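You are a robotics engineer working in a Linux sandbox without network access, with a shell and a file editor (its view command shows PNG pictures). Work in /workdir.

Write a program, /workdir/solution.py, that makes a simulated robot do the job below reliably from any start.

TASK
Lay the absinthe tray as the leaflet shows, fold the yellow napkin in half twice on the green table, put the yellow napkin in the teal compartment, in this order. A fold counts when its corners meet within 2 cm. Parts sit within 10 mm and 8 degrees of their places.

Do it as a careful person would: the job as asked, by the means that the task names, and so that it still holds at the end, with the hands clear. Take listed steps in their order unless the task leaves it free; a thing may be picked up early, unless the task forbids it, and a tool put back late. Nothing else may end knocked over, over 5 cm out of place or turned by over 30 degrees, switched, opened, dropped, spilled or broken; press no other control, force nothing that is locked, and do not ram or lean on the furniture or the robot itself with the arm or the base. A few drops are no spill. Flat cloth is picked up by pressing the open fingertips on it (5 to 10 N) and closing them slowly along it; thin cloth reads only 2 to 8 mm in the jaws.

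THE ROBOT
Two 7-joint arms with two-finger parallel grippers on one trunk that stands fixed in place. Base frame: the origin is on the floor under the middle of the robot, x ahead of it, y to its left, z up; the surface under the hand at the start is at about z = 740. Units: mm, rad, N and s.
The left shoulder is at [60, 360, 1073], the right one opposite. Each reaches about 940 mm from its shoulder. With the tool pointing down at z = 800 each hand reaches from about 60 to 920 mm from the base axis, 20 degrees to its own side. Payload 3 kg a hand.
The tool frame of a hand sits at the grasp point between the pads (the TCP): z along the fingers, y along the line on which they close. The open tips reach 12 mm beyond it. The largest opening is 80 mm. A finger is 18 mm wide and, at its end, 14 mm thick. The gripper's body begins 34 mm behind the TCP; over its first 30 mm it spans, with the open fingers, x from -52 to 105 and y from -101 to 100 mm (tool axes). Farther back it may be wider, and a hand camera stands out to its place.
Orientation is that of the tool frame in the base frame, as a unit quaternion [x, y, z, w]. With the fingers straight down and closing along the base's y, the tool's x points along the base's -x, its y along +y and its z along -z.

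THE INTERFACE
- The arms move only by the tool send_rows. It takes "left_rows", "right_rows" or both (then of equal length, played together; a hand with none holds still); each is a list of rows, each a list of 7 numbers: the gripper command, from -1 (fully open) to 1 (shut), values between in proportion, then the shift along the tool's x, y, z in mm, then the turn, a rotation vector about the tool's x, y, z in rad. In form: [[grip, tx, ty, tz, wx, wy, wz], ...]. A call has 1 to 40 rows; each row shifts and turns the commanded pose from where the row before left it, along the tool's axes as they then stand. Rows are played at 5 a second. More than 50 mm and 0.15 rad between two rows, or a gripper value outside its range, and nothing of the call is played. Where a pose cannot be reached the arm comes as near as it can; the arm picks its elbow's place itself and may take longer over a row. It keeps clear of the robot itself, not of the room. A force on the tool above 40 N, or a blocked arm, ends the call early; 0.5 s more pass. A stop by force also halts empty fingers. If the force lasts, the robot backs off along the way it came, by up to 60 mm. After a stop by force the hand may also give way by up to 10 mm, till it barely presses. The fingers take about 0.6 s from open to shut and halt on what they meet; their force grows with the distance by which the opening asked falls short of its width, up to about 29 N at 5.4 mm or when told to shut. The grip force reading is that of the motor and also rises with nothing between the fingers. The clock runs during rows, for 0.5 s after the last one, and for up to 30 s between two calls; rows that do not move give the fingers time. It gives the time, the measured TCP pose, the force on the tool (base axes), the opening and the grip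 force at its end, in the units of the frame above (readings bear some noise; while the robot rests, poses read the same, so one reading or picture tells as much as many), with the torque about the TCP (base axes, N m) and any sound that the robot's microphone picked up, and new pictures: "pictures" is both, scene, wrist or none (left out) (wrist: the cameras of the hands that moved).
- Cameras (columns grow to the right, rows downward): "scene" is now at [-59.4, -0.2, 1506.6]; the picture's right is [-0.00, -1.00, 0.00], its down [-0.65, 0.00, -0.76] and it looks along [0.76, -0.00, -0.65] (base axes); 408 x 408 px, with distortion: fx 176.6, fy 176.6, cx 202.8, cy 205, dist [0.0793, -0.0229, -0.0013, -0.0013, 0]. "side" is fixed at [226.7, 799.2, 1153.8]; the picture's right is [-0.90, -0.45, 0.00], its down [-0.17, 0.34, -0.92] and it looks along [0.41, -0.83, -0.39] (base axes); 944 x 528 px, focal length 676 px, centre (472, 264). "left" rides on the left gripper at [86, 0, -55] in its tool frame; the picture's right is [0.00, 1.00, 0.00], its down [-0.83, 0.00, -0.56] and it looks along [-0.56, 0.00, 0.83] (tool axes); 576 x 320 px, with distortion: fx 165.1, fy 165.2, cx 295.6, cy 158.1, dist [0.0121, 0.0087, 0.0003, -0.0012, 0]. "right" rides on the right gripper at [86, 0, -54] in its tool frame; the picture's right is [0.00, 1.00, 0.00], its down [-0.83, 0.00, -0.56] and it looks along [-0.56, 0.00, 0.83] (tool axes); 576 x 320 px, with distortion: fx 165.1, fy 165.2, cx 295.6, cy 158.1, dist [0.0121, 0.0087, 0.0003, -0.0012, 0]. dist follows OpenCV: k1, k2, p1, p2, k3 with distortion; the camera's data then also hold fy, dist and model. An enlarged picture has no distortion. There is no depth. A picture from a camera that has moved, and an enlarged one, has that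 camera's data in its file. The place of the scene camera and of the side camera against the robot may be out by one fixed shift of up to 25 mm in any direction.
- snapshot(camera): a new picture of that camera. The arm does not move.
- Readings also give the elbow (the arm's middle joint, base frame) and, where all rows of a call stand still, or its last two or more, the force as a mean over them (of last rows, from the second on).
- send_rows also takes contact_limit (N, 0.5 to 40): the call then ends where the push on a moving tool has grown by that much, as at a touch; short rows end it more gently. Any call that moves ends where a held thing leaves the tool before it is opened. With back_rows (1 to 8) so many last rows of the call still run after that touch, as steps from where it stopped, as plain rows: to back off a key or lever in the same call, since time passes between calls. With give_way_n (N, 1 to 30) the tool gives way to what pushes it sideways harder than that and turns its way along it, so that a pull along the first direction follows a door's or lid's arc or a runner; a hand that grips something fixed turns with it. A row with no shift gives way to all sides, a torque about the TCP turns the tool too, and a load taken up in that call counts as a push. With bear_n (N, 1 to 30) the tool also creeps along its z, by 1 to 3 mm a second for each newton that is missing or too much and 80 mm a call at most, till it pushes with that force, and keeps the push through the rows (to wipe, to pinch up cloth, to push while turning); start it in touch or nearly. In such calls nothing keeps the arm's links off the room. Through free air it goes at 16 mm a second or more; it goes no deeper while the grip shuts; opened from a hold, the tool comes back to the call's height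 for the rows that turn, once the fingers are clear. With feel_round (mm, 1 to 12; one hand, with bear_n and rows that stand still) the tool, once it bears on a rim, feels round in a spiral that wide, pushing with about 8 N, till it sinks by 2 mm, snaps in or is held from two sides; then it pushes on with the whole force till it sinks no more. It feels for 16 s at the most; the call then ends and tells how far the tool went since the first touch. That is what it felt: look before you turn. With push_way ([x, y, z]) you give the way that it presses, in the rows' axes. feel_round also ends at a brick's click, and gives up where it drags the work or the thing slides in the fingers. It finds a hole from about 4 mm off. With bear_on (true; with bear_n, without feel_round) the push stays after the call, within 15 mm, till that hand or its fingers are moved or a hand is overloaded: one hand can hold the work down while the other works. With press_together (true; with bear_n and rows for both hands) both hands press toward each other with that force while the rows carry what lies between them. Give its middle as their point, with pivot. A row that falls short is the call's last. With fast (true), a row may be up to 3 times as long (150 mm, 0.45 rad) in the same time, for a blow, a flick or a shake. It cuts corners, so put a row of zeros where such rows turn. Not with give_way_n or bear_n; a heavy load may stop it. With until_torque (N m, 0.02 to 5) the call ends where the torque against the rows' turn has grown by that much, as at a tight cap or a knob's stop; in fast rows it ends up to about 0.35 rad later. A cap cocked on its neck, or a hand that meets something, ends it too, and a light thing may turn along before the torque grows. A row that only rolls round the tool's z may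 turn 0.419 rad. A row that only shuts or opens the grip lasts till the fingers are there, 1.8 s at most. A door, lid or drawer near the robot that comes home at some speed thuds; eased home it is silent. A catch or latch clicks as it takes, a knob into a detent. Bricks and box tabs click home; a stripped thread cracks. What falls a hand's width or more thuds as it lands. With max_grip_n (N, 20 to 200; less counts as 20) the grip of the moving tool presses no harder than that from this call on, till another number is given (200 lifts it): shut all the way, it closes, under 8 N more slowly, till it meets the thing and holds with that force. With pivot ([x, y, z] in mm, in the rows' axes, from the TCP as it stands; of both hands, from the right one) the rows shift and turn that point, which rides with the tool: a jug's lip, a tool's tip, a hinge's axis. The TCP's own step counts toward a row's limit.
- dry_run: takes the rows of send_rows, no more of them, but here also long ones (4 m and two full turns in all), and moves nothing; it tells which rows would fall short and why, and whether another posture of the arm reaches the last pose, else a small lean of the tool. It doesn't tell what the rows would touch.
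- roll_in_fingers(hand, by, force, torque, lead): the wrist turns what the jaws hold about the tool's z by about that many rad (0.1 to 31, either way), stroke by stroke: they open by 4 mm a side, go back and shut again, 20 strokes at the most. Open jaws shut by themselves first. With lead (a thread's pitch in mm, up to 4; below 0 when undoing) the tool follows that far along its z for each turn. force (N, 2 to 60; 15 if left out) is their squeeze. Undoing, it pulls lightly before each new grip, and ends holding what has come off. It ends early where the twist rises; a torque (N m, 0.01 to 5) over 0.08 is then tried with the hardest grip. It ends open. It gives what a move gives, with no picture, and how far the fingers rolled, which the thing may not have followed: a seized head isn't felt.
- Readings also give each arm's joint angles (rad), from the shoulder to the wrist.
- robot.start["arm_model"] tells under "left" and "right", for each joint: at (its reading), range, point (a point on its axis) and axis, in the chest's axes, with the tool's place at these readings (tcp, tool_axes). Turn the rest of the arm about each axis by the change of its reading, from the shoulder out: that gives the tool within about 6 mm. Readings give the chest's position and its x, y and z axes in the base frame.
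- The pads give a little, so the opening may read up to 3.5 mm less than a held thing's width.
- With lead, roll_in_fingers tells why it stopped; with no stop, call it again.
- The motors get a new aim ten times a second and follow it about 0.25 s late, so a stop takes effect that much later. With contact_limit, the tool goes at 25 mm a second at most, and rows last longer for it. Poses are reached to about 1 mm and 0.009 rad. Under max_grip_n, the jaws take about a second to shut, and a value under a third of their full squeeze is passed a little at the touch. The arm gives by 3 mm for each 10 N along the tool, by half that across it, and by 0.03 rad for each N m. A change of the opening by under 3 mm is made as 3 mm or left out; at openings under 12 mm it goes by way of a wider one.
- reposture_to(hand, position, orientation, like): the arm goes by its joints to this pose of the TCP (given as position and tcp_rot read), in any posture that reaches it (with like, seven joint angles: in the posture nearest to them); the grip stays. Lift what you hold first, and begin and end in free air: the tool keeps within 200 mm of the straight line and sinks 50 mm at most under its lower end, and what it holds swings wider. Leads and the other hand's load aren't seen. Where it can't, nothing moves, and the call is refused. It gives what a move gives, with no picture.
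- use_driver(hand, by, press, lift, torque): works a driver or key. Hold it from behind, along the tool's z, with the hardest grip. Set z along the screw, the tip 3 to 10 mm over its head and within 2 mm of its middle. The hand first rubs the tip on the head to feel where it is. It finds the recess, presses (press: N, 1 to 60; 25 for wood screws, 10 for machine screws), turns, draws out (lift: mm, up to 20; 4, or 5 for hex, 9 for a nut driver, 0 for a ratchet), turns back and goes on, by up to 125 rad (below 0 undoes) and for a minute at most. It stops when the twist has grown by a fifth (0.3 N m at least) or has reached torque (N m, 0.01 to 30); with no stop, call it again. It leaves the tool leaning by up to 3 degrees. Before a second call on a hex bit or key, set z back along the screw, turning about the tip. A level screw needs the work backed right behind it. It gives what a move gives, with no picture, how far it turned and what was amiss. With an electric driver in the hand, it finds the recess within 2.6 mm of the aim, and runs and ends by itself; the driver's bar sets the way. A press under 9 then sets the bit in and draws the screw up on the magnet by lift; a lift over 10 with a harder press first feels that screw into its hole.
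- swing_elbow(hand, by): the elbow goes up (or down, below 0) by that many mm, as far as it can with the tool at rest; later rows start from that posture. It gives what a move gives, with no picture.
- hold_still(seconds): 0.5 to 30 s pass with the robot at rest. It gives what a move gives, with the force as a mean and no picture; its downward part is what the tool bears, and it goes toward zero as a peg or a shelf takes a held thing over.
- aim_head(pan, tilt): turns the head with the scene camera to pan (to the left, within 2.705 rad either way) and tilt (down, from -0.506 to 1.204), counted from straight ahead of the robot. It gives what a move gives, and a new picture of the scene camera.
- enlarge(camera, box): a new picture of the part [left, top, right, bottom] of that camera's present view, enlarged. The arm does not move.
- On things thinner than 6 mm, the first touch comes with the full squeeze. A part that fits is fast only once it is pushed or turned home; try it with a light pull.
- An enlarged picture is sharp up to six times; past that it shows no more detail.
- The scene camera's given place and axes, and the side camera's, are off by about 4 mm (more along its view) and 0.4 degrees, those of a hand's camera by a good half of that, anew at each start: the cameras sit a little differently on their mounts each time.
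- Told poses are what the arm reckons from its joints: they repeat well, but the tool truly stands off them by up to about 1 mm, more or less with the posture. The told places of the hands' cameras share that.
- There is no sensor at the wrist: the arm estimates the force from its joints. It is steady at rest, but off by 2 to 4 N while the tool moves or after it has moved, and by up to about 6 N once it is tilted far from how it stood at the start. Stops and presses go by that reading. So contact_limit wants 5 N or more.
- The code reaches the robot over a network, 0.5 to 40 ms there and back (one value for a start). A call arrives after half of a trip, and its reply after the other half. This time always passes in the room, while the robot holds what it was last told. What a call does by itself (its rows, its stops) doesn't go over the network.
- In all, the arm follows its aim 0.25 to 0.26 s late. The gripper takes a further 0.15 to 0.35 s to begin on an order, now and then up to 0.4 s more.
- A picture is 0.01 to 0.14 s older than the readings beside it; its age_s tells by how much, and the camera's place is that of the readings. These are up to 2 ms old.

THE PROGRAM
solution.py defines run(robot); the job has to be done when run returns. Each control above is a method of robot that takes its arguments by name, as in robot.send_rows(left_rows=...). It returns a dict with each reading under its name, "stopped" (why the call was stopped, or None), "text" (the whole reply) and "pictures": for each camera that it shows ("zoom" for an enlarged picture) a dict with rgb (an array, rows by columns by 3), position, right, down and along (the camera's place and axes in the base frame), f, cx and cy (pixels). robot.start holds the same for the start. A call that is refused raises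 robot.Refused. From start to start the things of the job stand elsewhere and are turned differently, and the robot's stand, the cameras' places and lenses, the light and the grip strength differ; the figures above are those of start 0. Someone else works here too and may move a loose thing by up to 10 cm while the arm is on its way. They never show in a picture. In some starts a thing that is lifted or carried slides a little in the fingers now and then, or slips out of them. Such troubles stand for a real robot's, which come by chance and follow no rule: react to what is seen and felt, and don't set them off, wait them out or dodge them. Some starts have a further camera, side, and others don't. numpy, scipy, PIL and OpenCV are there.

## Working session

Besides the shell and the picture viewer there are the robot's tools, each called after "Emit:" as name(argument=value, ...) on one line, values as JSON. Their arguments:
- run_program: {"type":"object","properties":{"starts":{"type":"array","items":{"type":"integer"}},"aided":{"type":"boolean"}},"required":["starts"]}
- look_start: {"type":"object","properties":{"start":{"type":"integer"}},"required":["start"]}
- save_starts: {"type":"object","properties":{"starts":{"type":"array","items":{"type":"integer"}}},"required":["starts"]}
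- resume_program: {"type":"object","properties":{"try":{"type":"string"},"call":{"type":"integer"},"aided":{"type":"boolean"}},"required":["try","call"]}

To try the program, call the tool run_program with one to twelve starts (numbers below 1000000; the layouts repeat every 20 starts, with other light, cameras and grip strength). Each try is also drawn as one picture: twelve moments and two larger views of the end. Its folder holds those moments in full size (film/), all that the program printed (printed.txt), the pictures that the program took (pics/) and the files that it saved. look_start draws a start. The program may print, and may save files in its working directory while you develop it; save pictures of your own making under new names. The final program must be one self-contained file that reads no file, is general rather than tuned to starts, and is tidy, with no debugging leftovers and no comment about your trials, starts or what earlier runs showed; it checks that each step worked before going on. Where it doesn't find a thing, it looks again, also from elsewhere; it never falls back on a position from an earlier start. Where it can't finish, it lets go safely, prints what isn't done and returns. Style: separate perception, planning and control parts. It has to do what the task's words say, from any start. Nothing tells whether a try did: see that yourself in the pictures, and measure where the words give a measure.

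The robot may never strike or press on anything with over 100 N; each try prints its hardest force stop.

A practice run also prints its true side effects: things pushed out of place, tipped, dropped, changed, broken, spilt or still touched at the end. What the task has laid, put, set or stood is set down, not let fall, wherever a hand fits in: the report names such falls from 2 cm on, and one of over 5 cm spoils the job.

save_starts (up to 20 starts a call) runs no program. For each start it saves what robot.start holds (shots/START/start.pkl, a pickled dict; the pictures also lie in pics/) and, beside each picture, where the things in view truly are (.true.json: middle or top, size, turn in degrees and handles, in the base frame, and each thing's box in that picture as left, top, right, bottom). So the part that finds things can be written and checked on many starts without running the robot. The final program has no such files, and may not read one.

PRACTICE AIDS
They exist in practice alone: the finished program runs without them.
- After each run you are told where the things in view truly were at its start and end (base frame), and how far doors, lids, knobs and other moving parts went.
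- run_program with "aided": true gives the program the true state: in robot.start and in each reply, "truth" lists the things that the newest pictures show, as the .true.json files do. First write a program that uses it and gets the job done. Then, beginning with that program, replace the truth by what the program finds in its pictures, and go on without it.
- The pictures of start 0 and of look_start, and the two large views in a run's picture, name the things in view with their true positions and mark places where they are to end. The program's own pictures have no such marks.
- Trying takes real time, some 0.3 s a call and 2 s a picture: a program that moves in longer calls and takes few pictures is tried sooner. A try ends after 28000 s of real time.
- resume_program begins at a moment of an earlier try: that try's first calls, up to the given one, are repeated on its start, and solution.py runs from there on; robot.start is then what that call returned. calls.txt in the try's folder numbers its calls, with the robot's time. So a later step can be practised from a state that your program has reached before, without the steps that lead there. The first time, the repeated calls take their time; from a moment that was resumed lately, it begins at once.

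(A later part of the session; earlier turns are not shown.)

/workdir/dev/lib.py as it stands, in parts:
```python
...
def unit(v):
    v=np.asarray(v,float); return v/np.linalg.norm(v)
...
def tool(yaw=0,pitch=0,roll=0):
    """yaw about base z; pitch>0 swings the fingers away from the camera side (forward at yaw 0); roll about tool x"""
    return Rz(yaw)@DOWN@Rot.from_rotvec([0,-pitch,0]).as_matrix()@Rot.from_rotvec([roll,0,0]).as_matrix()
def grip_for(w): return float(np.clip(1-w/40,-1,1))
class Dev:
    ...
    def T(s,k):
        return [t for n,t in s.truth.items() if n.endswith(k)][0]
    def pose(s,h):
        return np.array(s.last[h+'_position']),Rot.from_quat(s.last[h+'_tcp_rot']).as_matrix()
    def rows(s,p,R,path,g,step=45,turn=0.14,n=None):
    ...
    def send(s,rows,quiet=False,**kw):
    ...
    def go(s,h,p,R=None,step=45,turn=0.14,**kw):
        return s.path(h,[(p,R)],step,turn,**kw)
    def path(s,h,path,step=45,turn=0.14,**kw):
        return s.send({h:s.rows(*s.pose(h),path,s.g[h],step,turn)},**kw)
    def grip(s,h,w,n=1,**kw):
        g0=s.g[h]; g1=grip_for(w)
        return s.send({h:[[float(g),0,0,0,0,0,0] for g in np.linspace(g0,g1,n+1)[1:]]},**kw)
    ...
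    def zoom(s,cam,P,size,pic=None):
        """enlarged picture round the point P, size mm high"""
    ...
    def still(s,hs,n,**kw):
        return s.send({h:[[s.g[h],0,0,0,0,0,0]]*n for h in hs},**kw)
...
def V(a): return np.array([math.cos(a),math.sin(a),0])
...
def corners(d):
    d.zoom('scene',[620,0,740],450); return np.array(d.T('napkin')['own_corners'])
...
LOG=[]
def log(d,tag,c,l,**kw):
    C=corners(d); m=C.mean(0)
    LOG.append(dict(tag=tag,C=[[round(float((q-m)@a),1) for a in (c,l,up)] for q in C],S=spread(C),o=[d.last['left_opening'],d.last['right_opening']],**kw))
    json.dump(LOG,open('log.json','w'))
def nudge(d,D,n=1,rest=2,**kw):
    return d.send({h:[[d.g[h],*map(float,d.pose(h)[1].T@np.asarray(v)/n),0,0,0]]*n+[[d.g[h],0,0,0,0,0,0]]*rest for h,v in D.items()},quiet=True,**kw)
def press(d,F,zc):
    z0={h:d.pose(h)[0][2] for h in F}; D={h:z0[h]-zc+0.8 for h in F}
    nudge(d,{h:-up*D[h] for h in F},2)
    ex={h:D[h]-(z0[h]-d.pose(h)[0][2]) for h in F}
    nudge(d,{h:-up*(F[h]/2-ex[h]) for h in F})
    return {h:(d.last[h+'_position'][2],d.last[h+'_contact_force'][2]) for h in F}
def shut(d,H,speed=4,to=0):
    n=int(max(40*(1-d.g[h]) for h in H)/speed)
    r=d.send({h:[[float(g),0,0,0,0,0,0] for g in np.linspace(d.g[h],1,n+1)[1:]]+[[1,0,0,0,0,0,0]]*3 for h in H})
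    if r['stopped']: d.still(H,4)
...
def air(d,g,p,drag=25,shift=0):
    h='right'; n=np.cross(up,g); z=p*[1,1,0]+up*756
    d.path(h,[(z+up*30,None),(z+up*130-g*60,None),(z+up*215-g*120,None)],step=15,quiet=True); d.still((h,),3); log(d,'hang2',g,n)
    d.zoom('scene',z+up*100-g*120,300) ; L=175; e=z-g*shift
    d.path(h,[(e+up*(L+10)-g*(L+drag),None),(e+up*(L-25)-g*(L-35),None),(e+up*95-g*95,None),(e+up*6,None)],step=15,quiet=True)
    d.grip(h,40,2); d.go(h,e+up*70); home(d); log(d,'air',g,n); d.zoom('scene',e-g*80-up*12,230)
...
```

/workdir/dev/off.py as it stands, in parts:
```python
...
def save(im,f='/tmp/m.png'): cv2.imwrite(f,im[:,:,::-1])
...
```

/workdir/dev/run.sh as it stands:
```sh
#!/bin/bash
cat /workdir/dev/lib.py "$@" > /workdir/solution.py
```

View /workdir/start0/pics/000_scene.png

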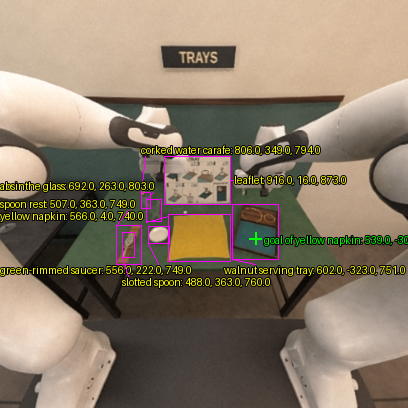

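```bash
cd /workdir; SL=-11,-9,-8,-7,-5,-3,-1 ASP=0.9 python3 dev/mont.py 032_start104,032_start4,032_start64 7 280
```

```text
(1960, 1008)
```

View /tmp/m.png

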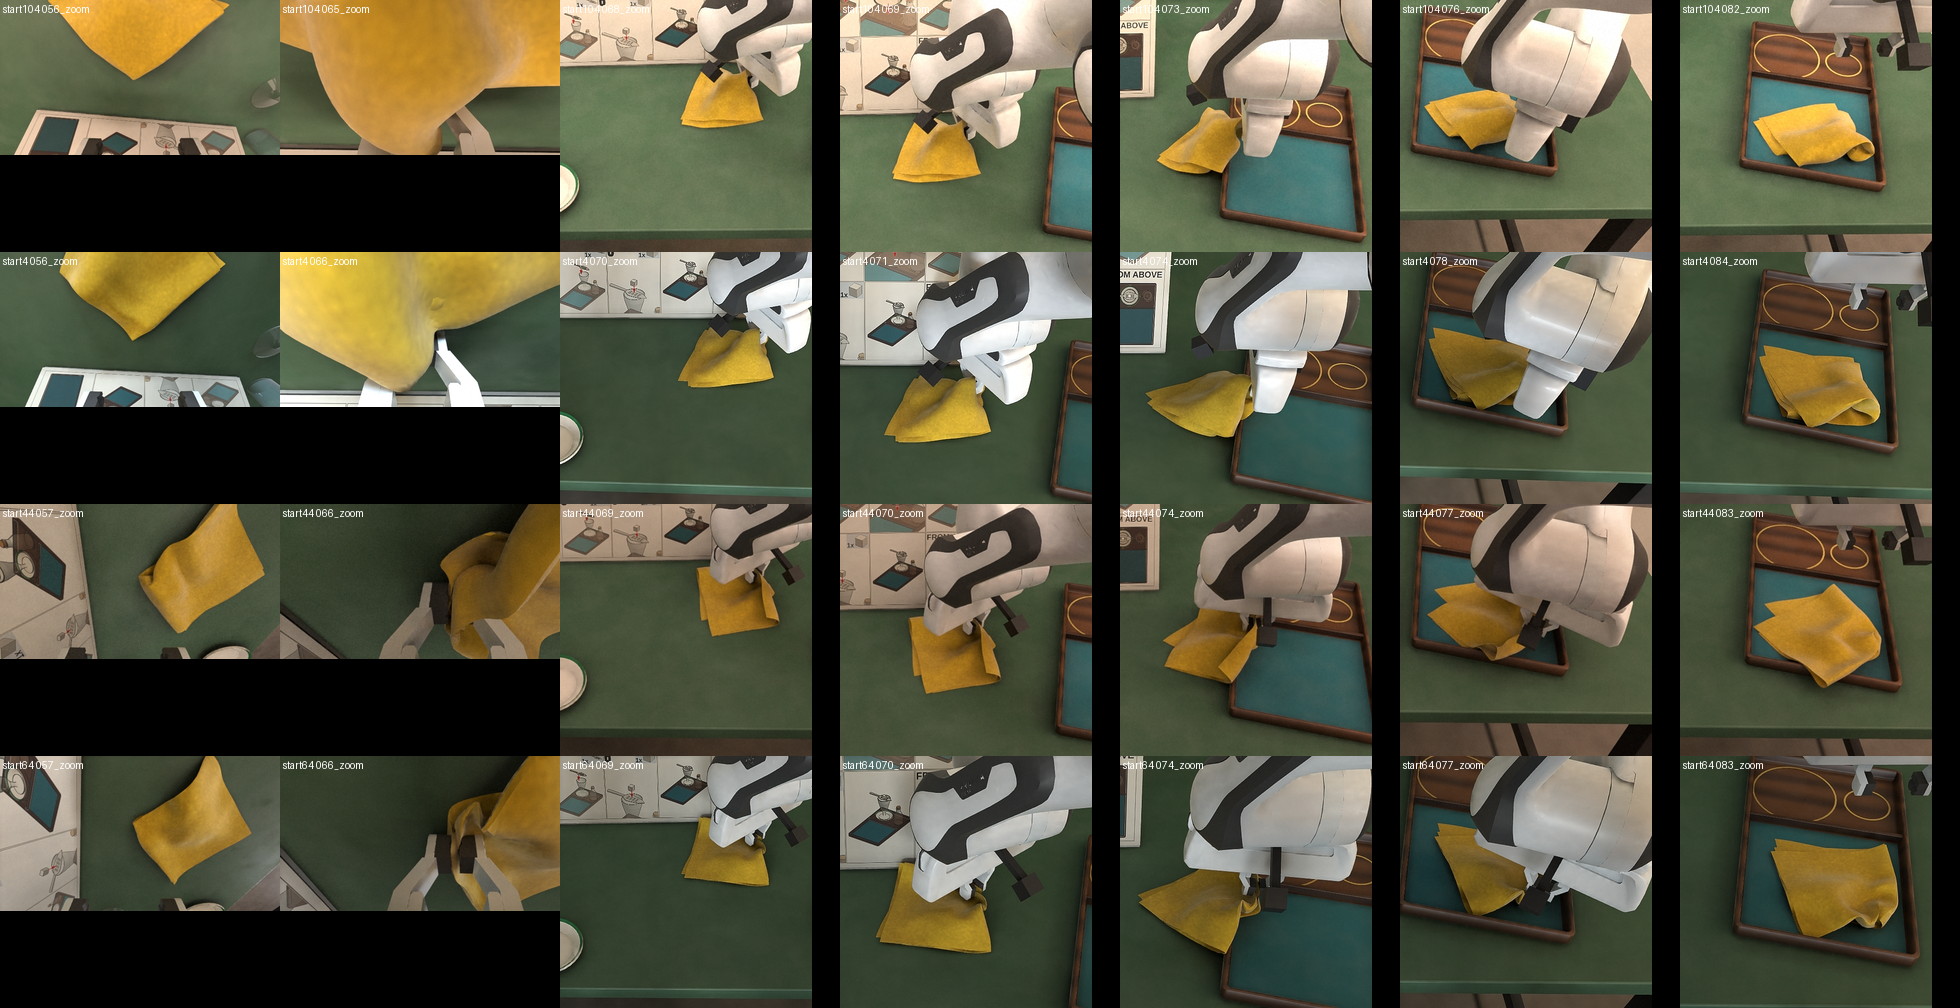

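```bash
cd /workdir; sed -n 50,58p runs/032_start64/calls.txt | cut -c1-160; sed -n 50,58p runs/032_start104/calls.txt | cut -c1-160;  sed -n 50,58p runs/032_start4/calls.txt | cut -c1-160
cat >> dev/lib.py <<'E'
def regrip4(d,dist,w=80,F=3,h='right',speed=4,pitch=0):
    """side pinch at the open corners"""
    C=corners(d); t=C.mean(0); m=np.array(d.T('napkin')['centre']); g=t-m; g[2]=0; g=unit(g); n=np.cross(up,g)
    a=math.atan2(-g[1],-g[0]); R=tool(a,pitch)
    s=(C-t)@g; k=(C-t)@n; A=(s+k).max(); B=(s-k).max(); tip=t+g*(A+B)/2+n*(A-B)/2
    d.g[h]=grip_for(w); p=tip-g*dist; p[2]=741
    d.path(h,[(p+up*100,R),(p+up*26,R)],step=25); nudge(d,{h:-up*5}); P=press(d,{h:F},753); d.zoom(h,p,110)
    for k in (50,25):
        d.grip(h,k,6); d.zoom(h,p,110)
    shut(d,(h,),speed); d.zoom(h,p,110); nudge(d,{h:up*F/2},rest=0); log(d,'clamp',g,n,P=(P[h],d.last[h+'_opening'])); return g,d.pose(h)[0]
E
cat > dev/e26.py <<'E'
def run(robot):
    d=Dev(robot); corners(d); log(d,'start',V(math.pi),V(-math.pi/2))
    g,p=regrip4(d,26)
    air(d,g,p)
    for e in LOG: print(e['tag'],e['C'],e['S'],e.get('P'))
E
dev/run.sh dev/e26.py
```

```text
50 98.1 s send_rows
51 98.1 s enlarge
52 98.9 s send_rows
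53 102.3 s send_rows
54 102.3 s enlarge
55 102.3 s enlarge
56 105.7 s send_rows
57 105.7 s enlarge
58 105.7 s enlarge
50 104.3 s send_rows
51 104.3 s enlarge
52 105.7 s send_rows
53 109.1 s send_rows
54 109.1 s enlarge
55 109.1 s enlarge
56 112.4 s send_rows
57 112.5 s enlarge
58 112.5 s enlarge
50 97.9 s send_rows
51 99.6 s send_rows
52 99.6 s enlarge
53 100.3 s send_rows
54 103.5 s send_rows
55 103.5 s enlarge
56 103.5 s enlarge
57 106.6 s send_rows
58 106.6 s enlarge
```

Emit:
resume_program(try="032_start64", call=55, aided=true)

```text
start 64: the program ran to its end; ended at 144 s after 28 calls; force stops 1, the hardest at 40 N; side effects: none; picture: runs/033_start64/film.png
truly, at the start (base frame, mm): walnut serving tray middle [656.0, -367.0, 751.0], turned -104.0 degrees; corked water carafe middle [804.0, 340.0, 794.0], turned -155.0 degrees; green-rimmed saucer middle [481.0, 226.0, 749.0], turned 16.0 degrees; absinthe glass middle [694.0, 286.0, 803.0], turned -21.0 degrees; slotted spoon middle [551.0, 387.0, 760.0], turned 178.0 degrees; sugar cube middle [593.0, 308.0, 748.0], turned 170.0 degrees; yellow napkin middle [616.0, 4.0, 740.0], its own corners [[453.0, 154.0, 741.0], [466.0, -148.0, 741.0], [770.0, -141.0, 741.0], [756.0, 162.0, 741.0]], 100% lying open; green table top [770.0, 0.0, 740.0], turned -90.0 degrees; teal compartment top [591.0, -351.0, 746.0], turned -104.0 degrees; spoon rest middle [570.0, 386.0, 749.0], turned -92.0 degrees; leaflet middle [883.0, 65.0, 873.0], turned -88.0 degrees
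truly, at the end (base frame, mm): walnut serving tray middle [656.0, -367.0, 751.0], turned -104.0 degrees; corked water carafe middle [804.0, 340.0, 794.0], turned -155.0 degrees; green-rimmed saucer middle [481.0, 226.0, 749.0], turned 16.0 degrees; absinthe glass middle [694.0, 286.0, 803.0], turned -21.0 degrees; slotted spoon middle [551.0, 387.0, 760.0], turned 178.0 degrees; sugar cube middle [593.0, 308.0, 748.0], turned 170.0 degrees; yellow napkin middle [684.0, -78.0, 752.0], its own corners [[783.0, -3.0, 750.0], [629.0, 14.0, 747.0], [633.0, 12.0, 746.0], [629.0, 2.0, 741.0]], 28% lying open; green table top [770.0, 0.0, 740.0], turned -90.0 degrees; teal compartment top [591.0, -351.0, 746.0], turned -104.0 degrees; spoon rest middle [570.0, 386.0, 749.0], turned -92.0 degrees
STOP stopped in row 3 (right hand): the force on the tool passed its limit at 40 N (the reading
start [[-6.2, -5.0, -1.0], [5.8, -0.0, 2.0], [2.8, 1.0, 0.0], [-2.3, 4.0, -1.0]] 13.3 None
clamp [[3.4, -3.9, -5.2], [-2.2, 10.9, 10.8], [1.5, -4.9, 6.8], [-2.7, -2.1, -12.2]] 26.4 ((752.2, 1.0), 4.9)
hang2 [[4.9, -47.3, -175.5], [0.5, 22.4, 69.5], [0.4, 11.6, 65.5], [-5.7, 13.3, 40.5]] 254.8 None
air [[-72.4, -89.2, 4.0], [28.7, 28.2, 1.0], [24.8, 26.0, 0.0], [18.8, 35.0, -5.0]] 155.0 None
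```

```bash
cd /workdir; cat runs/033_start64/printed.txt | cut -c1-300; python3 dev/mont.py 033 4 480
```

```text
STOP stopped in row 3 (right hand): the force on the tool passed its limit at 40 N (the reading
start [[-6.2, -5.0, -1.0], [5.8, -0.0, 2.0], [2.8, 1.0, 0.0], [-2.3, 4.0, -1.0]] 13.3 None
clamp [[3.4, -3.9, -5.2], [-2.2, 10.9, 10.8], [1.5, -4.9, 6.8], [-2.7, -2.1, -12.2]] 26.4 ((752.2, 1.0), 4.9)
hang2 [[4.9, -47.3, -175.5], [0.5, 22.4, 69.5], [0.4, 11.6, 65.5], [-5.7, 13.3, 40.5]] 254.8 None
air [[-72.4, -89.2, 4.0], [28.7, 28.2, 1.0], [24.8, 26.0, 0.0], [18.8, 35.0, -5.0]] 155.0 None
(1920, 1072)
```

View /tmp/m.png

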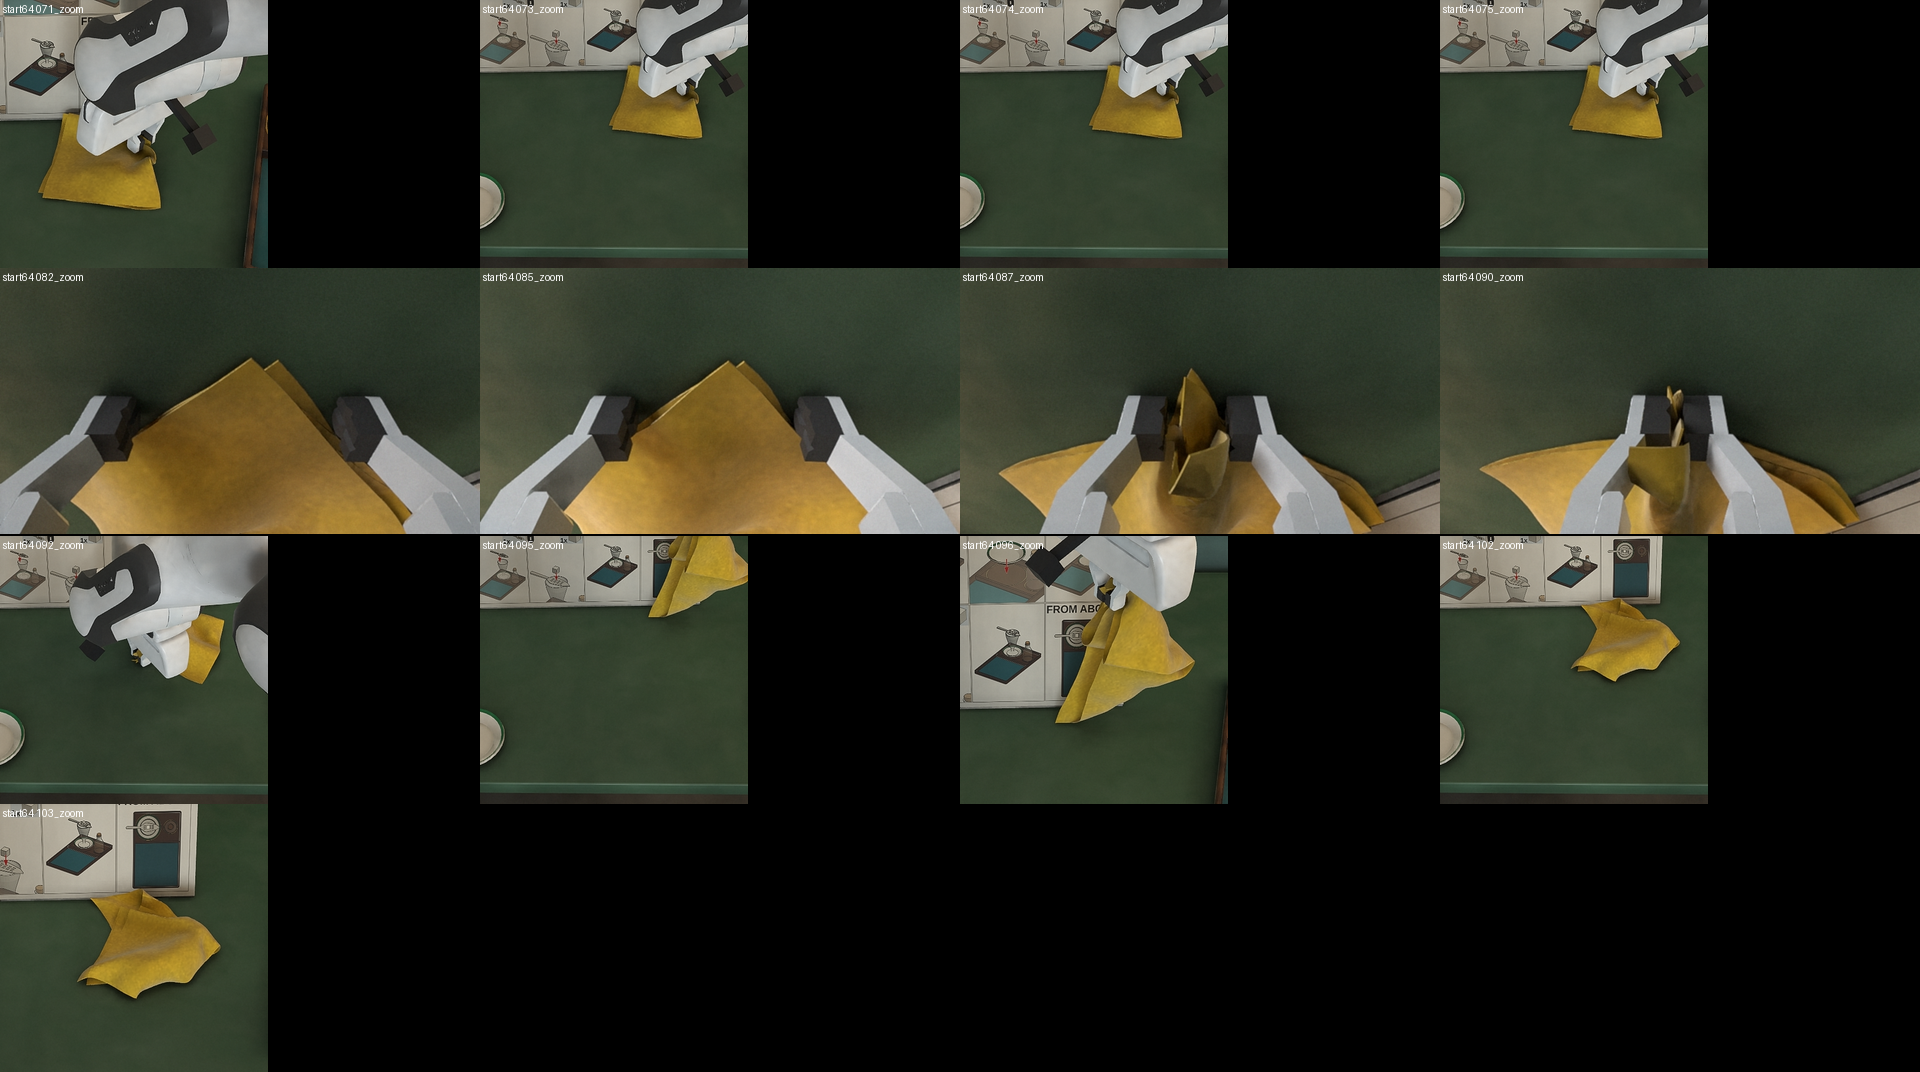

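```bash
cd /workdir; cat runs/033_start64/calls.txt | tr '\n' ';' | cut -c1-2500; echo; head -3 runs/032_start64/calls.txt; wc -l runs/032_start64/calls.txt;  ls runs/032_start64/pics/*.png | xargs -n1 basename | tr '\n' ' '; echo;  ls runs/033_start64/pics/*.png | xargs -n1 basename | tr '\n' ' '
```

```text
1 0.1 s enlarge;2 3.0 s send_rows;3 4.5 s send_rows;4 6.2 s send_rows;5 16.2 s send_rows;6 17.3 s send_rows;7 20.4 s send_rows;8 23.8 s send_rows;9 24.9 s send_rows;10 29.4 s send_rows;11 35.5 s send_rows;12 37.2 s send_rows;13 41.2 s send_rows;14 41.3 s enlarge;15 41.3 s enlarge;16 45.8 s send_rows;17 46.8 s send_rows;18 47.9 s send_rows;19 49.2 s send_rows;20 50.4 s send_rows;21 55.3 s send_rows;22 56.9 s send_rows;23 58.2 s send_rows;24 59.5 s send_rows;25 60.6 s send_rows;26 64.6 s send_rows;27 65.3 s send_rows;28 65.3 s enlarge;29 66.5 s send_rows;30 70.0 s send_rows;31 70.9 s send_rows;32 72.8 s send_rows;33 73.9 s send_rows;34 73.9 s enlarge;35 78.2 s send_rows;36 78.3 s enlarge;37 80.7 s send_rows;38 81.6 s send_rows;39 85.8 s send_rows;40 85.8 s enlarge;41 85.8 s enlarge;42 85.8 s enlarge;43 89.0 s send_rows;44 89.0 s enlarge;45 90.8 s send_rows;46 91.9 s send_rows;47 93.2 s send_rows;48 94.3 s send_rows;49 94.4 s enlarge;50 98.1 s send_rows;51 98.1 s enlarge;52 98.9 s send_rows;53 102.3 s send_rows;54 102.3 s enlarge;55 102.3 s enlarge;56 102.4 s snapshot;57 102.4 s enlarge;58 102.4 s enlarge;59 102.5 s enlarge;60 106.0 s send_rows;61 107.1 s send_rows;62 108.5 s send_rows;63 109.6 s send_rows;64 109.6 s snapshot;65 109.7 s enlarge;66 116.5 s send_rows;67 116.5 s enlarge;68 119.1 s send_rows;69 119.1 s enlarge;70 127.6 s send_rows;71 127.6 s enlarge;72 128.4 s send_rows;73 128.4 s enlarge;74 132.6 s send_rows;75 133.7 s send_rows;76 133.7 s enlarge;77 133.7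 s enlarge;78 139.4 s send_rows;79 140.8 s send_rows;80 141.7 s send_rows;81 144.0 s send_rows;82 144.0 s enlarge;83 144.1 s enlarge;

1 0.1 s enlarge
2 3.0 s send_rows
3 4.5 s send_rows
66 runs/032_start64/calls.txt
000_left.png 000_right.png 000_scene.png 000_side.png 001_zoom.png 020_zoom.png 021_zoom.png 037_zoom.png 045_zoom.png 048_zoom.png 053_zoom.png 054_zoom.png 055_zoom.png 057_zoom.png 063_zoom.png 066_zoom.png 069_zoom.png 070_zoom.png 073_zoom.png 074_zoom.png 076_zoom.png 077_zoom.png 082_zoom.png 083_zoom.png 
071_zoom.png 072_scene.png 073_zoom.png 074_zoom.png 075_zoom.png 081_right.png 082_zoom.png 085_zoom.png 087_zoom.png 090_zoom.png 092_zoom.png 095_zoom.png 096_zoom.png 102_zoom.png 103_zoom.png 
```

```bash
cd /workdir; cat >> dev/lib.py <<'E'
def regrip5(d,dist=28,plough=12,mid=45,w=80,F=3,h='right',speed=4,pitch=0,pics=True):
    """side pinch at the open corners, ploughing inward"""
    C=corners(d); t=C.mean(0); m=np.array(d.T('napkin')['centre']); g=t-m; g[2]=0; g=unit(g); n=np.cross(up,g)
    a=math.atan2(-g[1],-g[0]); R=tool(a,pitch)
    s=(C-t)@g; k=(C-t)@n; A=(s+k).max(); B=(s-k).max(); tip=t+g*(A+B)/2+n*(A-B)/2
    d.g[h]=grip_for(w); p=tip-g*dist; p[2]=741
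    d.path(h,[(p+up*100,R),(p+up*26,R)],step=25); nudge(d,{h:-up*5}); P=press(d,{h:F},753)
    look=lambda: d.zoom(h,p+up*10,110) if pics else 0
    look(); N=int((w-mid)/speed)
    d.send({h:[[float(x),*map(float,R.T@(-g*plough/N)),0,0,0] for x in np.linspace(d.g[h],grip_for(mid),N+1)[1:]]},quiet=True); look()
    d.grip(h,25,5); look()
    shut(d,(h,),speed); look(); nudge(d,{h:up*F/2},rest=0); log(d,'clamp',g,n,P=(P[h],d.last[h+'_opening'])); return g,d.pose(h)[0]
def show():
    for e in LOG:
        if 'C' in e: print(e['tag'],' '.join(','.join('%.0f'%x for x in q) for q in e['C']),'S',e['S'],e.get('P',''))
E
cat > dev/e26.py <<'E'
def run(robot):
    d=Dev(robot); corners(d); log(d,'start',V(math.pi),V(-math.pi/2))
    g,p=regrip5(d,28,14,50)
    air(d,g,p); show()
E
dev/run.sh dev/e26.py
```

```text
(no output)
```

Emit:
resume_program(try="032_start64", call=39, aided=true)

```text
start 64: the program ran to its end; ended at 117 s after 28 calls; force stops 1, the hardest at 40 N; side effects: none; picture: runs/034_start64/film.png
truly, at the start (base frame, mm): walnut serving tray middle [656.0, -367.0, 751.0], turned -104.0 degrees; corked water carafe middle [804.0, 340.0, 794.0], turned -155.0 degrees; green-rimmed saucer middle [481.0, 226.0, 749.0], turned 16.0 degrees; absinthe glass middle [694.0, 286.0, 803.0], turned -21.0 degrees; slotted spoon middle [551.0, 387.0, 760.0], turned 178.0 degrees; sugar cube middle [593.0, 308.0, 748.0], turned 170.0 degrees; yellow napkin middle [616.0, 4.0, 740.0], its own corners [[453.0, 154.0, 741.0], [466.0, -148.0, 741.0], [770.0, -141.0, 741.0], [756.0, 162.0, 741.0]], 100% lying open; green table top [770.0, 0.0, 740.0], turned -90.0 degrees; teal compartment top [591.0, -351.0, 746.0], turned -104.0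 degrees; spoon rest middle [570.0, 386.0, 749.0], turned -92.0 degrees; leaflet middle [883.0, 65.0, 873.0], turned -88.0 degrees
truly, at the end (base frame, mm): walnut serving tray middle [656.0, -367.0, 751.0], turned -104.0 degrees; corked water carafe middle [804.0, 340.0, 794.0], turned -155.0 degrees; green-rimmed saucer middle [481.0, 226.0, 749.0], turned 16.0 degrees; absinthe glass middle [694.0, 286.0, 803.0], turned -21.0 degrees; slotted spoon middle [551.0, 387.0, 760.0], turned 178.0 degrees; sugar cube middle [593.0, 308.0, 748.0], turned 170.0 degrees; yellow napkin middle [617.0, 25.0, 751.0], its own corners [[524.0, 7.0, 746.0], [522.0, 4.0, 752.0], [520.0, 9.0, 753.0], [534.0, -1.0, 741.0]], 24% lying open; green table top [770.0, 0.0, 740.0], turned -90.0 degrees; teal compartment top [591.0, -351.0, 746.0], turned -104.0 degrees; spoon rest middle [570.0, 386.0, 749.0], turned -92.0 degrees
start -1,-6,-1 3,4,1 2,3,0 -5,-1,-1 S 11.0 
clamp 1,-1,1 2,1,2 4,-1,5 -6,1,-9 S 17.2 ((752.3, 1.6), 3.4)
hang2 1,-1,1 2,1,2 3,-1,5 -7,1,-9 S 17.2 
air 0,-2,-2 3,0,4 4,-5,5 -8,8,-7 S 21.0
```

```bash
cd /workdir; SL=-9,-8,-7,-6,-5,-3,-1 python3 dev/mont.py 034 4 480
```

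```text
(1920, 536)
```

View /tmp/m.png

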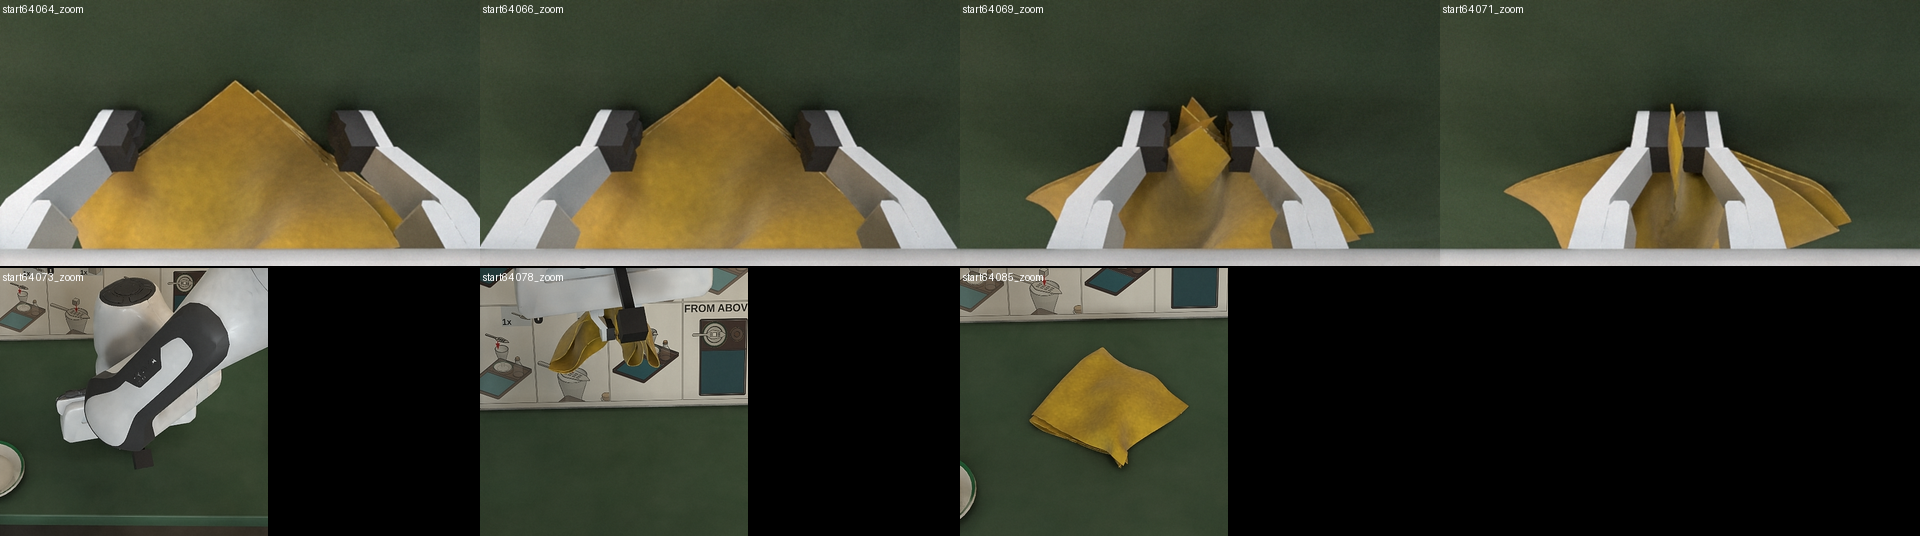

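```bash
cd /workdir; cat >> dev/lib.py <<'E'
def regrip6(d,dist=31,to=8,w=80,F=3,h='right',pitch=0,plough=0,pics=True):
    C=corners(d); t=C.mean(0); m=np.array(d.T('napkin')['centre']); g=t-m; g[2]=0; g=unit(g); n=np.cross(up,g)
    a=math.atan2(-g[1],-g[0]); R=tool(a,pitch)
    s=(C-t)@g; k=(C-t)@n; A=(s+k).max(); B=(s-k).max(); tip=t+g*(A+B)/2+n*(A-B)/2
    d.g[h]=grip_for(w); p=tip-g*dist; p[2]=741
    d.path(h,[(p+up*100,R),(p+up*26,R)],step=25); nudge(d,{h:-up*5}); P=press(d,{h:F},753+8.5*math.sin(abs(pitch)))
    look=lambda: d.zoom(h,p+up*10,110) if pics else 0
    look()
    for k,N in ((52,7),(32,5),(16,4),(to,1)):
        r=d.send({h:[[float(x),0,0,0,0,0,0] for x in np.linspace(d.g[h],grip_for(k),N+1)[1:]]},quiet=True)
        if r['stopped']: d.still((h,),2)
        if plough and k==52: nudge(d,{h:-g*plough},3,rest=0)
        if k!=16: look()
    nudge(d,{h:up*F/2},rest=0); log(d,'clamp',g,n,P=(P[h],d.last[h+'_opening'],d.last[h+'_finger_force'])); return g,d.pose(h)[0]
def air2(d,g,p,h='right',L=170,endz=3,shift=0):
    n=np.cross(up,g); z=p*[1,1,0]+up*755; e=z-g*shift
    d.path(h,[(z+up*30-g*3,None),(z+up*130-g*60,None),(z+up*215-g*120,None)],step=15,quiet=True); d.still((h,),3); log(d,'hang2',g,n)
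    d.path(h,[(e+up*(L+10)-g*(L+25),None),(e+up*(L-25)-g*(L-35),None),(e+up*95-g*95,None),(e+up*endz,None)],step=15,quiet=True)
    log(d,'down',g,n); d.grip(h,70,4); d.zoom(h,e,110); d.go(h,e+up*70); d.zoom(h,e-g*30,150); log(d,'air',g,n)
E
cat > dev/e26.py <<'E'
def run(robot):
    d=Dev(robot); corners(d); log(d,'start',V(math.pi),V(-math.pi/2))
    for to in (8,6):
        air2(d,*regrip6(d,33,to))
    show()
E
dev/run.sh dev/e26.py
```

```text
(no output)
```

Emit:
resume_program(try="032_start64", call=39, aided=true)

```text
start 64: the program ran to its end; ended at 147 s after 56 calls; force stops 2, the hardest at 40 N; side effects: none; picture: runs/035_start64/film.png
truly, at the start (base frame, mm): walnut serving tray middle [656.0, -367.0, 751.0], turned -104.0 degrees; corked water carafe middle [804.0, 340.0, 794.0], turned -155.0 degrees; green-rimmed saucer middle [481.0, 226.0, 749.0], turned 16.0 degrees; absinthe glass middle [694.0, 286.0, 803.0], turned -21.0 degrees; slotted spoon middle [551.0, 387.0, 760.0], turned 178.0 degrees; sugar cube middle [593.0, 308.0, 748.0], turned 170.0 degrees; yellow napkin middle [616.0, 4.0, 740.0], its own corners [[453.0, 154.0, 741.0], [466.0, -148.0, 741.0], [770.0, -141.0, 741.0], [756.0, 162.0, 741.0]], 100% lying open; green table top [770.0, 0.0, 740.0], turned -90.0 degrees; teal compartment top [591.0, -351.0, 746.0], turned -104.0 degrees; spoon rest middle [570.0, 386.0, 749.0], turned -92.0 degrees; leaflet middle [883.0, 65.0, 873.0], turned -88.0 degrees
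truly, at the end (base frame, mm): walnut serving tray middle [656.0, -367.0, 751.0], turned -104.0 degrees; corked water carafe middle [804.0, 340.0, 794.0], turned -155.0 degrees; green-rimmed saucer middle [481.0, 226.0, 749.0], turned 16.0 degrees; absinthe glass middle [694.0, 286.0, 803.0], turned -21.0 degrees; slotted spoon middle [551.0, 387.0, 760.0], turned 178.0 degrees; sugar cube middle [593.0, 308.0, 748.0], turned 170.0 degrees; yellow napkin middle [679.0, 26.0, 755.0], its own corners [[598.0, 83.0, 747.0], [589.0, -34.0, 741.0], [587.0, -7.0, 741.0], [601.0, 51.0, 741.0]], 26% lying open; green table top [770.0, 0.0, 740.0], turned -90.0 degrees; teal compartment top [591.0, -351.0, 746.0], turned -104.0 degrees; spoon rest middle [570.0, 386.0, 749.0], turned -92.0 degrees; leaflet middle [883.0, 65.0, 873.0], turned -88.0 degrees
start -1,-6,-1 3,4,1 2,3,0 -5,-1,-1 S 11.0 
clamp 2,-5,2 5,-0,4 2,4,4 -8,1,-10 S 18.4 ((752.3, 1.1), 8.4, 0.8)
hang2 27,-27,-116 -22,8,117 -30,11,117 26,8,-119 S 242.9 
down -44,-40,-3 43,30,19 39,18,-7 -38,-8,-8 S 114.6 
air -44,-41,4 44,30,-1 38,20,-0 -38,-8,-2 S 112.6 
clamp -26,-42,3 28,27,-3 29,25,3 -32,-10,-3 S 88.1 ((752.6, 2.5), 6.1, 0.3)
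hang2 -0,-60,4 1,57,-2 5,31,-2 -6,-28,-2 S 117.5 
down -0,-60,4 1,57,-2 5,31,-2 -6,-28,-2 S 117.5 
air -0,-60,4 1,57,-2 5,31,-2 -6,-28,-2 S 117.5
```

```bash
cd /workdir; cat > dev/hand.py <<'E'
#!/usr/bin/env python3
"""montage of the hand-camera zooms (wide pictures) of runs"""
import sys,glob,os
from PIL import Image,ImageDraw
cols=int(sys.argv[2]); w=int(sys.argv[3]); rows=[]
for d in sorted(sum([glob.glob(f'/workdir/runs/{r}*') for r in sys.argv[1].split(',')],[])):
    fs=[f for f in sorted(glob.glob(d+'/pics/*_zoom.png')) if Image.open(f).width>1.3*Image.open(f).height]
    sl=os.environ.get('SL')
    if sl: fs=[fs[int(i)] for i in sl.split(',') if -len(fs)<=int(i)<len(fs)]
    if os.environ.get('PACK') and rows: fs=rows.pop()+fs
    rows+=[fs[i:i+cols] for i in range(0,len(fs),cols)]
crop=float(os.environ.get('CROP',1)); h=int(w*.556/crop); W=Image.new('RGB',(w*cols,h*len(rows)))
for y,r in enumerate(rows):
    for x,f in enumerate(r):
        i=Image.open(f).convert('RGB'); m=i.width*(1-crop)/2; i=i.crop((m,0,i.width-m,i.height)).resize((w,h),Image.LANCZOS)
        ImageDraw.Draw(i).text((3,3),f.split('runs/')[1].split('/')[0][4:]+' '+os.path.basename(f)[:3],fill=(255,255,255)); W.paste(i,(x*w,y*h))
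W.save('/tmp/m.png'); print(W.size)
E
chmod +x dev/hand.py; CROP=0.6 dev/hand.py 035 6 300
```

```text
(1800, 556)
```

View /tmp/m.png

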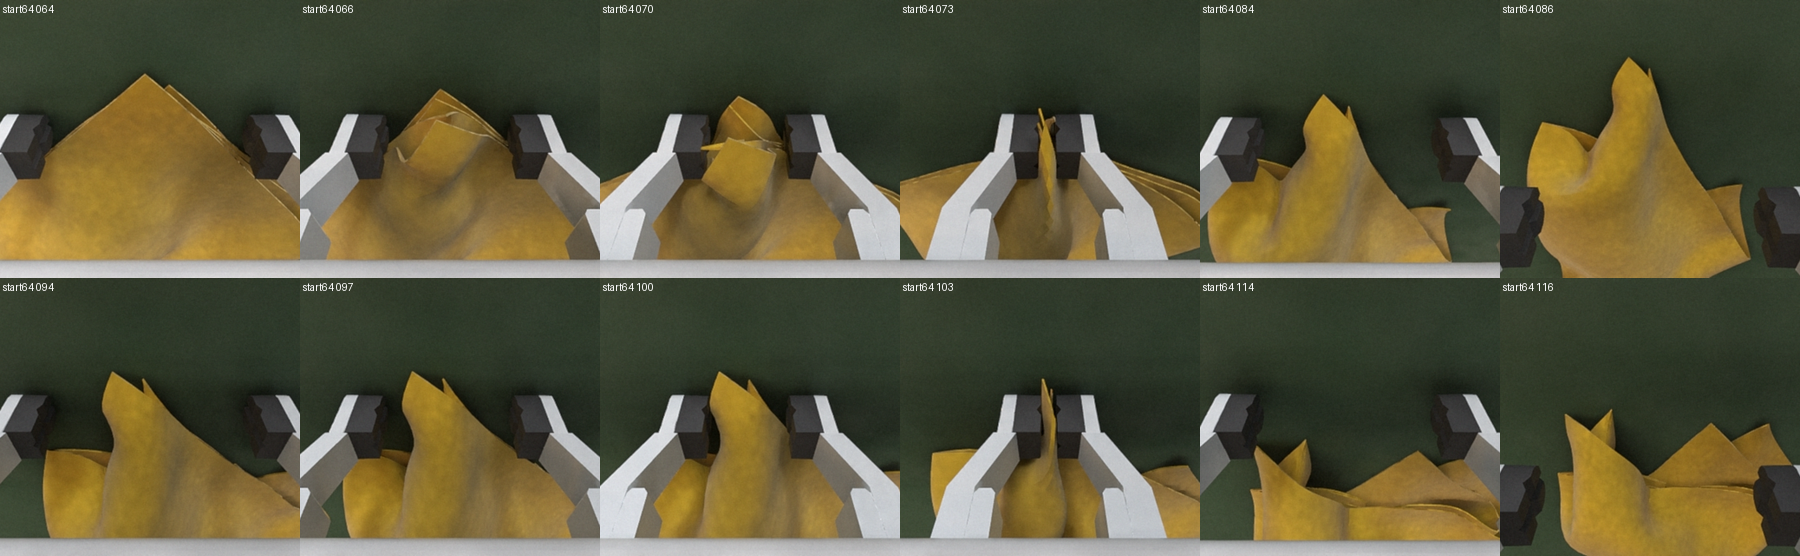

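```bash
cd /workdir; for i in 2 3 4 5 6 7 8; do echo "== e$i"; head -c 900 dev/e$i.py; echo; done | cut -c1-210 | head -90
```

```text
== e2
def run(robot):
    d=Dev(robot); t0=time.time(); H=('left','right')
    C=d.nap()  # NL NR FR FL
    NL,NR,FR,FL=C
    ex=unit((FL-NL)+(FR-NR)); ey=unit((FL-FR)+(NL-NR)); yaw=math.atan2(ex[1],ex[0])
    up=np.array([0,0,1.])
    P={'left':FL-ex*14-ey*28,'right':FR-ex*14+ey*28}
    Q={'left':NL+ex*0-ey*28,'right':NR+ex*0+ey*28}
    R=tool(yaw)
    for h in H: d.g[h]=grip_for(30)
    d.both({h:[(P[h]+up*100+[-20,0,0],R),(P[h]+up*16,R)] for h in H})
    d.still(H,8,bear_n=7)
    for h in H: d.state(h,'press')
    d.zoom('side',P['left'],100)
    d.grips(H,0,12,bear_n=7); d.still(H,3)
    for h in H: d.state(h,'shut')
    d.zoom('side',P['left'],100); d.zoom('left',P['left'],60); d.nap('shut')
    d.both({h:[(P[h]+up*50-ex*10,R)] for h in H},step=10)
    for h in H: d.state(h,'lift')
    d.zoom('side',P['left'],150); d.zoom('left',P['left']+up*30,60); d.nap('lift')
    def arc(h,t):
       
== e3
def run(robot):
    d=Dev(robot); t0=time.time(); h='right'; H=(h,)
    up=np.array([0,0,1.])
    d.go('left',[500,350,1100])
    # (opening, inward x, inward y, yaw offset, force)
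    for w,ix,iy,yo,F in ((50,14,38,0,7),(79,14,50,0,7),(50,30,30,math.pi/4,7),(79,40,40,math.pi/4,7),(60,14,22,0,7),(60,30,30,-math.pi/4,7)):
        d.zoom('side',[600,50,740],330); C=d.nap('--- %s'%((w,ix,iy,yo,F),)); NL,NR,FR,FL=C
        ex=unit((FL-NL)+(FR-NR)); ey=unit((FL-FR)+(NL-NR)); yaw=math.atan2(ex[1],ex[0])
        P=NR+ex*ix+ey*iy; P[2]=741; R=tool(yaw-yo)
        d.g[h]=grip_for(w)
        d.path(h,[(P+up*80,R),(P+up*15,R)])
        d.still(H,5,bear_n=F); d.state(h,'press')
        r=d.grips(H,0,int(w/4),bear_n=F); d.state(h,'shut')
        d.g[h]=1; d.still(H,3); d.state(h,'shut2')
        d.zoom('side',P,100); d.nap('shut')
        d.go(h,P+up*60+ex*10+ey*10,step=10); d.state(h,'lift')
       
== e4
up=np.array([0,0,1.])
def run(robot):
    d=Dev(robot); t0=time.time()
    C=d.nap(); NL,NR,FR,FL=C
    if NL[1]<200: h,o,yo,w,s='right','left',math.pi/2,44,25
    else: h,o,yo,w,s='left','right',-math.pi/2,50,36
    H=(h,)
    d.go(o,[400,500 if o=='left' else -500,1200])
    ex=unit((FL-NL)+(FR-NR)); yaw=math.atan2(ex[1],ex[0])
    P=(FL+FR)/2+ex*(5-s); R=tool(yaw+yo); M=C.mean(0)
    d.g[h]=grip_for(w)
    d.path(h,[(P+up*200-ex*100,R),(P+up*60,R),(P+up*15,R)])
    d.still(H,5,bear_n=7); d.state(h,'press')
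    d.grips(H,0,int(w/4),bear_n=7); d.state(h,'shut'); d.g[h]=1
    d.zoom('side',P,100); C=d.nap('shut'); NL,NR,FR,FL=C
    Q=(NL+NR)/2+ex*(s+10)
    def arc(t): return (P+(Q-P)*(1-math.cos(t))/2+up*(14+8*t/math.pi+105*math.sin(t)),R)
    for a,b in ((0.2,1.2),(1.4,2.2),(2.4,math.pi)):
        d.path(h,[arc(t) for t in np.linspace(a,b,5)],step=15); d.state(h,'arc')
        d.zoom('
== e5
def run(robot):
    d=Dev(robot); t0=time.time(); H=('left','right'); v=variant('e5b')
    # phi: closing direction, turned from the fold direction toward the inside
    phi,w,a,b,anch=[(0,44,30,12,True),(0,40,14,12,False),(45,46,28,28,True),(90,46,12,31,True),(-45,40,26,26,False),(0,36,23,12,True)][v]
    print('variant',v,phi,w,a,b,anch)
    clear_carafe(d)
    C=d.nap(); NL,NR,FR,FL=C; M=C.mean(0)
    f=unit((NL-FL)+(NR-FR)); side={'left':unit(FR-FL),'right':unit(FL-FR)}; src={'left':FL,'right':FR}
    spec={}
    for h in H:
        c=f*math.cos(math.radians(phi))+side[h]*math.sin(math.radians(phi))
        yaw=math.atan2(c[1],c[0])-math.pi/2
        mid=-0.6 if h=='left' else 0.6
        yaw=(yaw-mid+math.pi/2)%math.pi-math.pi/2+mid
        spec[h]=(src[h]+f*a+side[h]*b,tool(yaw),w,c)
    d.both({h:[(s[0]+up*200+f*60,s[1])] for h,s in spec.items()})
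    pinch(d,spec,anchored=anch)
 
== e6
def run(robot):
    d=Dev(robot); t0=time.time(); H=('left','right'); v=variant('e6')
    w,b,F,lay=[(50,22,7,-1),(60,22,7,1),(70,22,7,-1),(79,35,7,1)][v]
    print('variant',v,w,b,F,lay)
    C=d.nap(); NL,NR,FR,FL=C; M=C.mean(0)
    ex=unit((FL-NL)+(FR-NR)); ey=np.cross(up,ex); yaw=math.atan2(ex[1],ex[0])
    spec={'left':((NL+FL)/2-ey*b,tool(yaw-math.pi/2),w,ex),'right':((NR+FR)/2+ey*b,tool(yaw+math.pi/2),w,ex)}
    d.both({h:[(s[0]+up*200,s[1])] for h,s in spec.items()})
```

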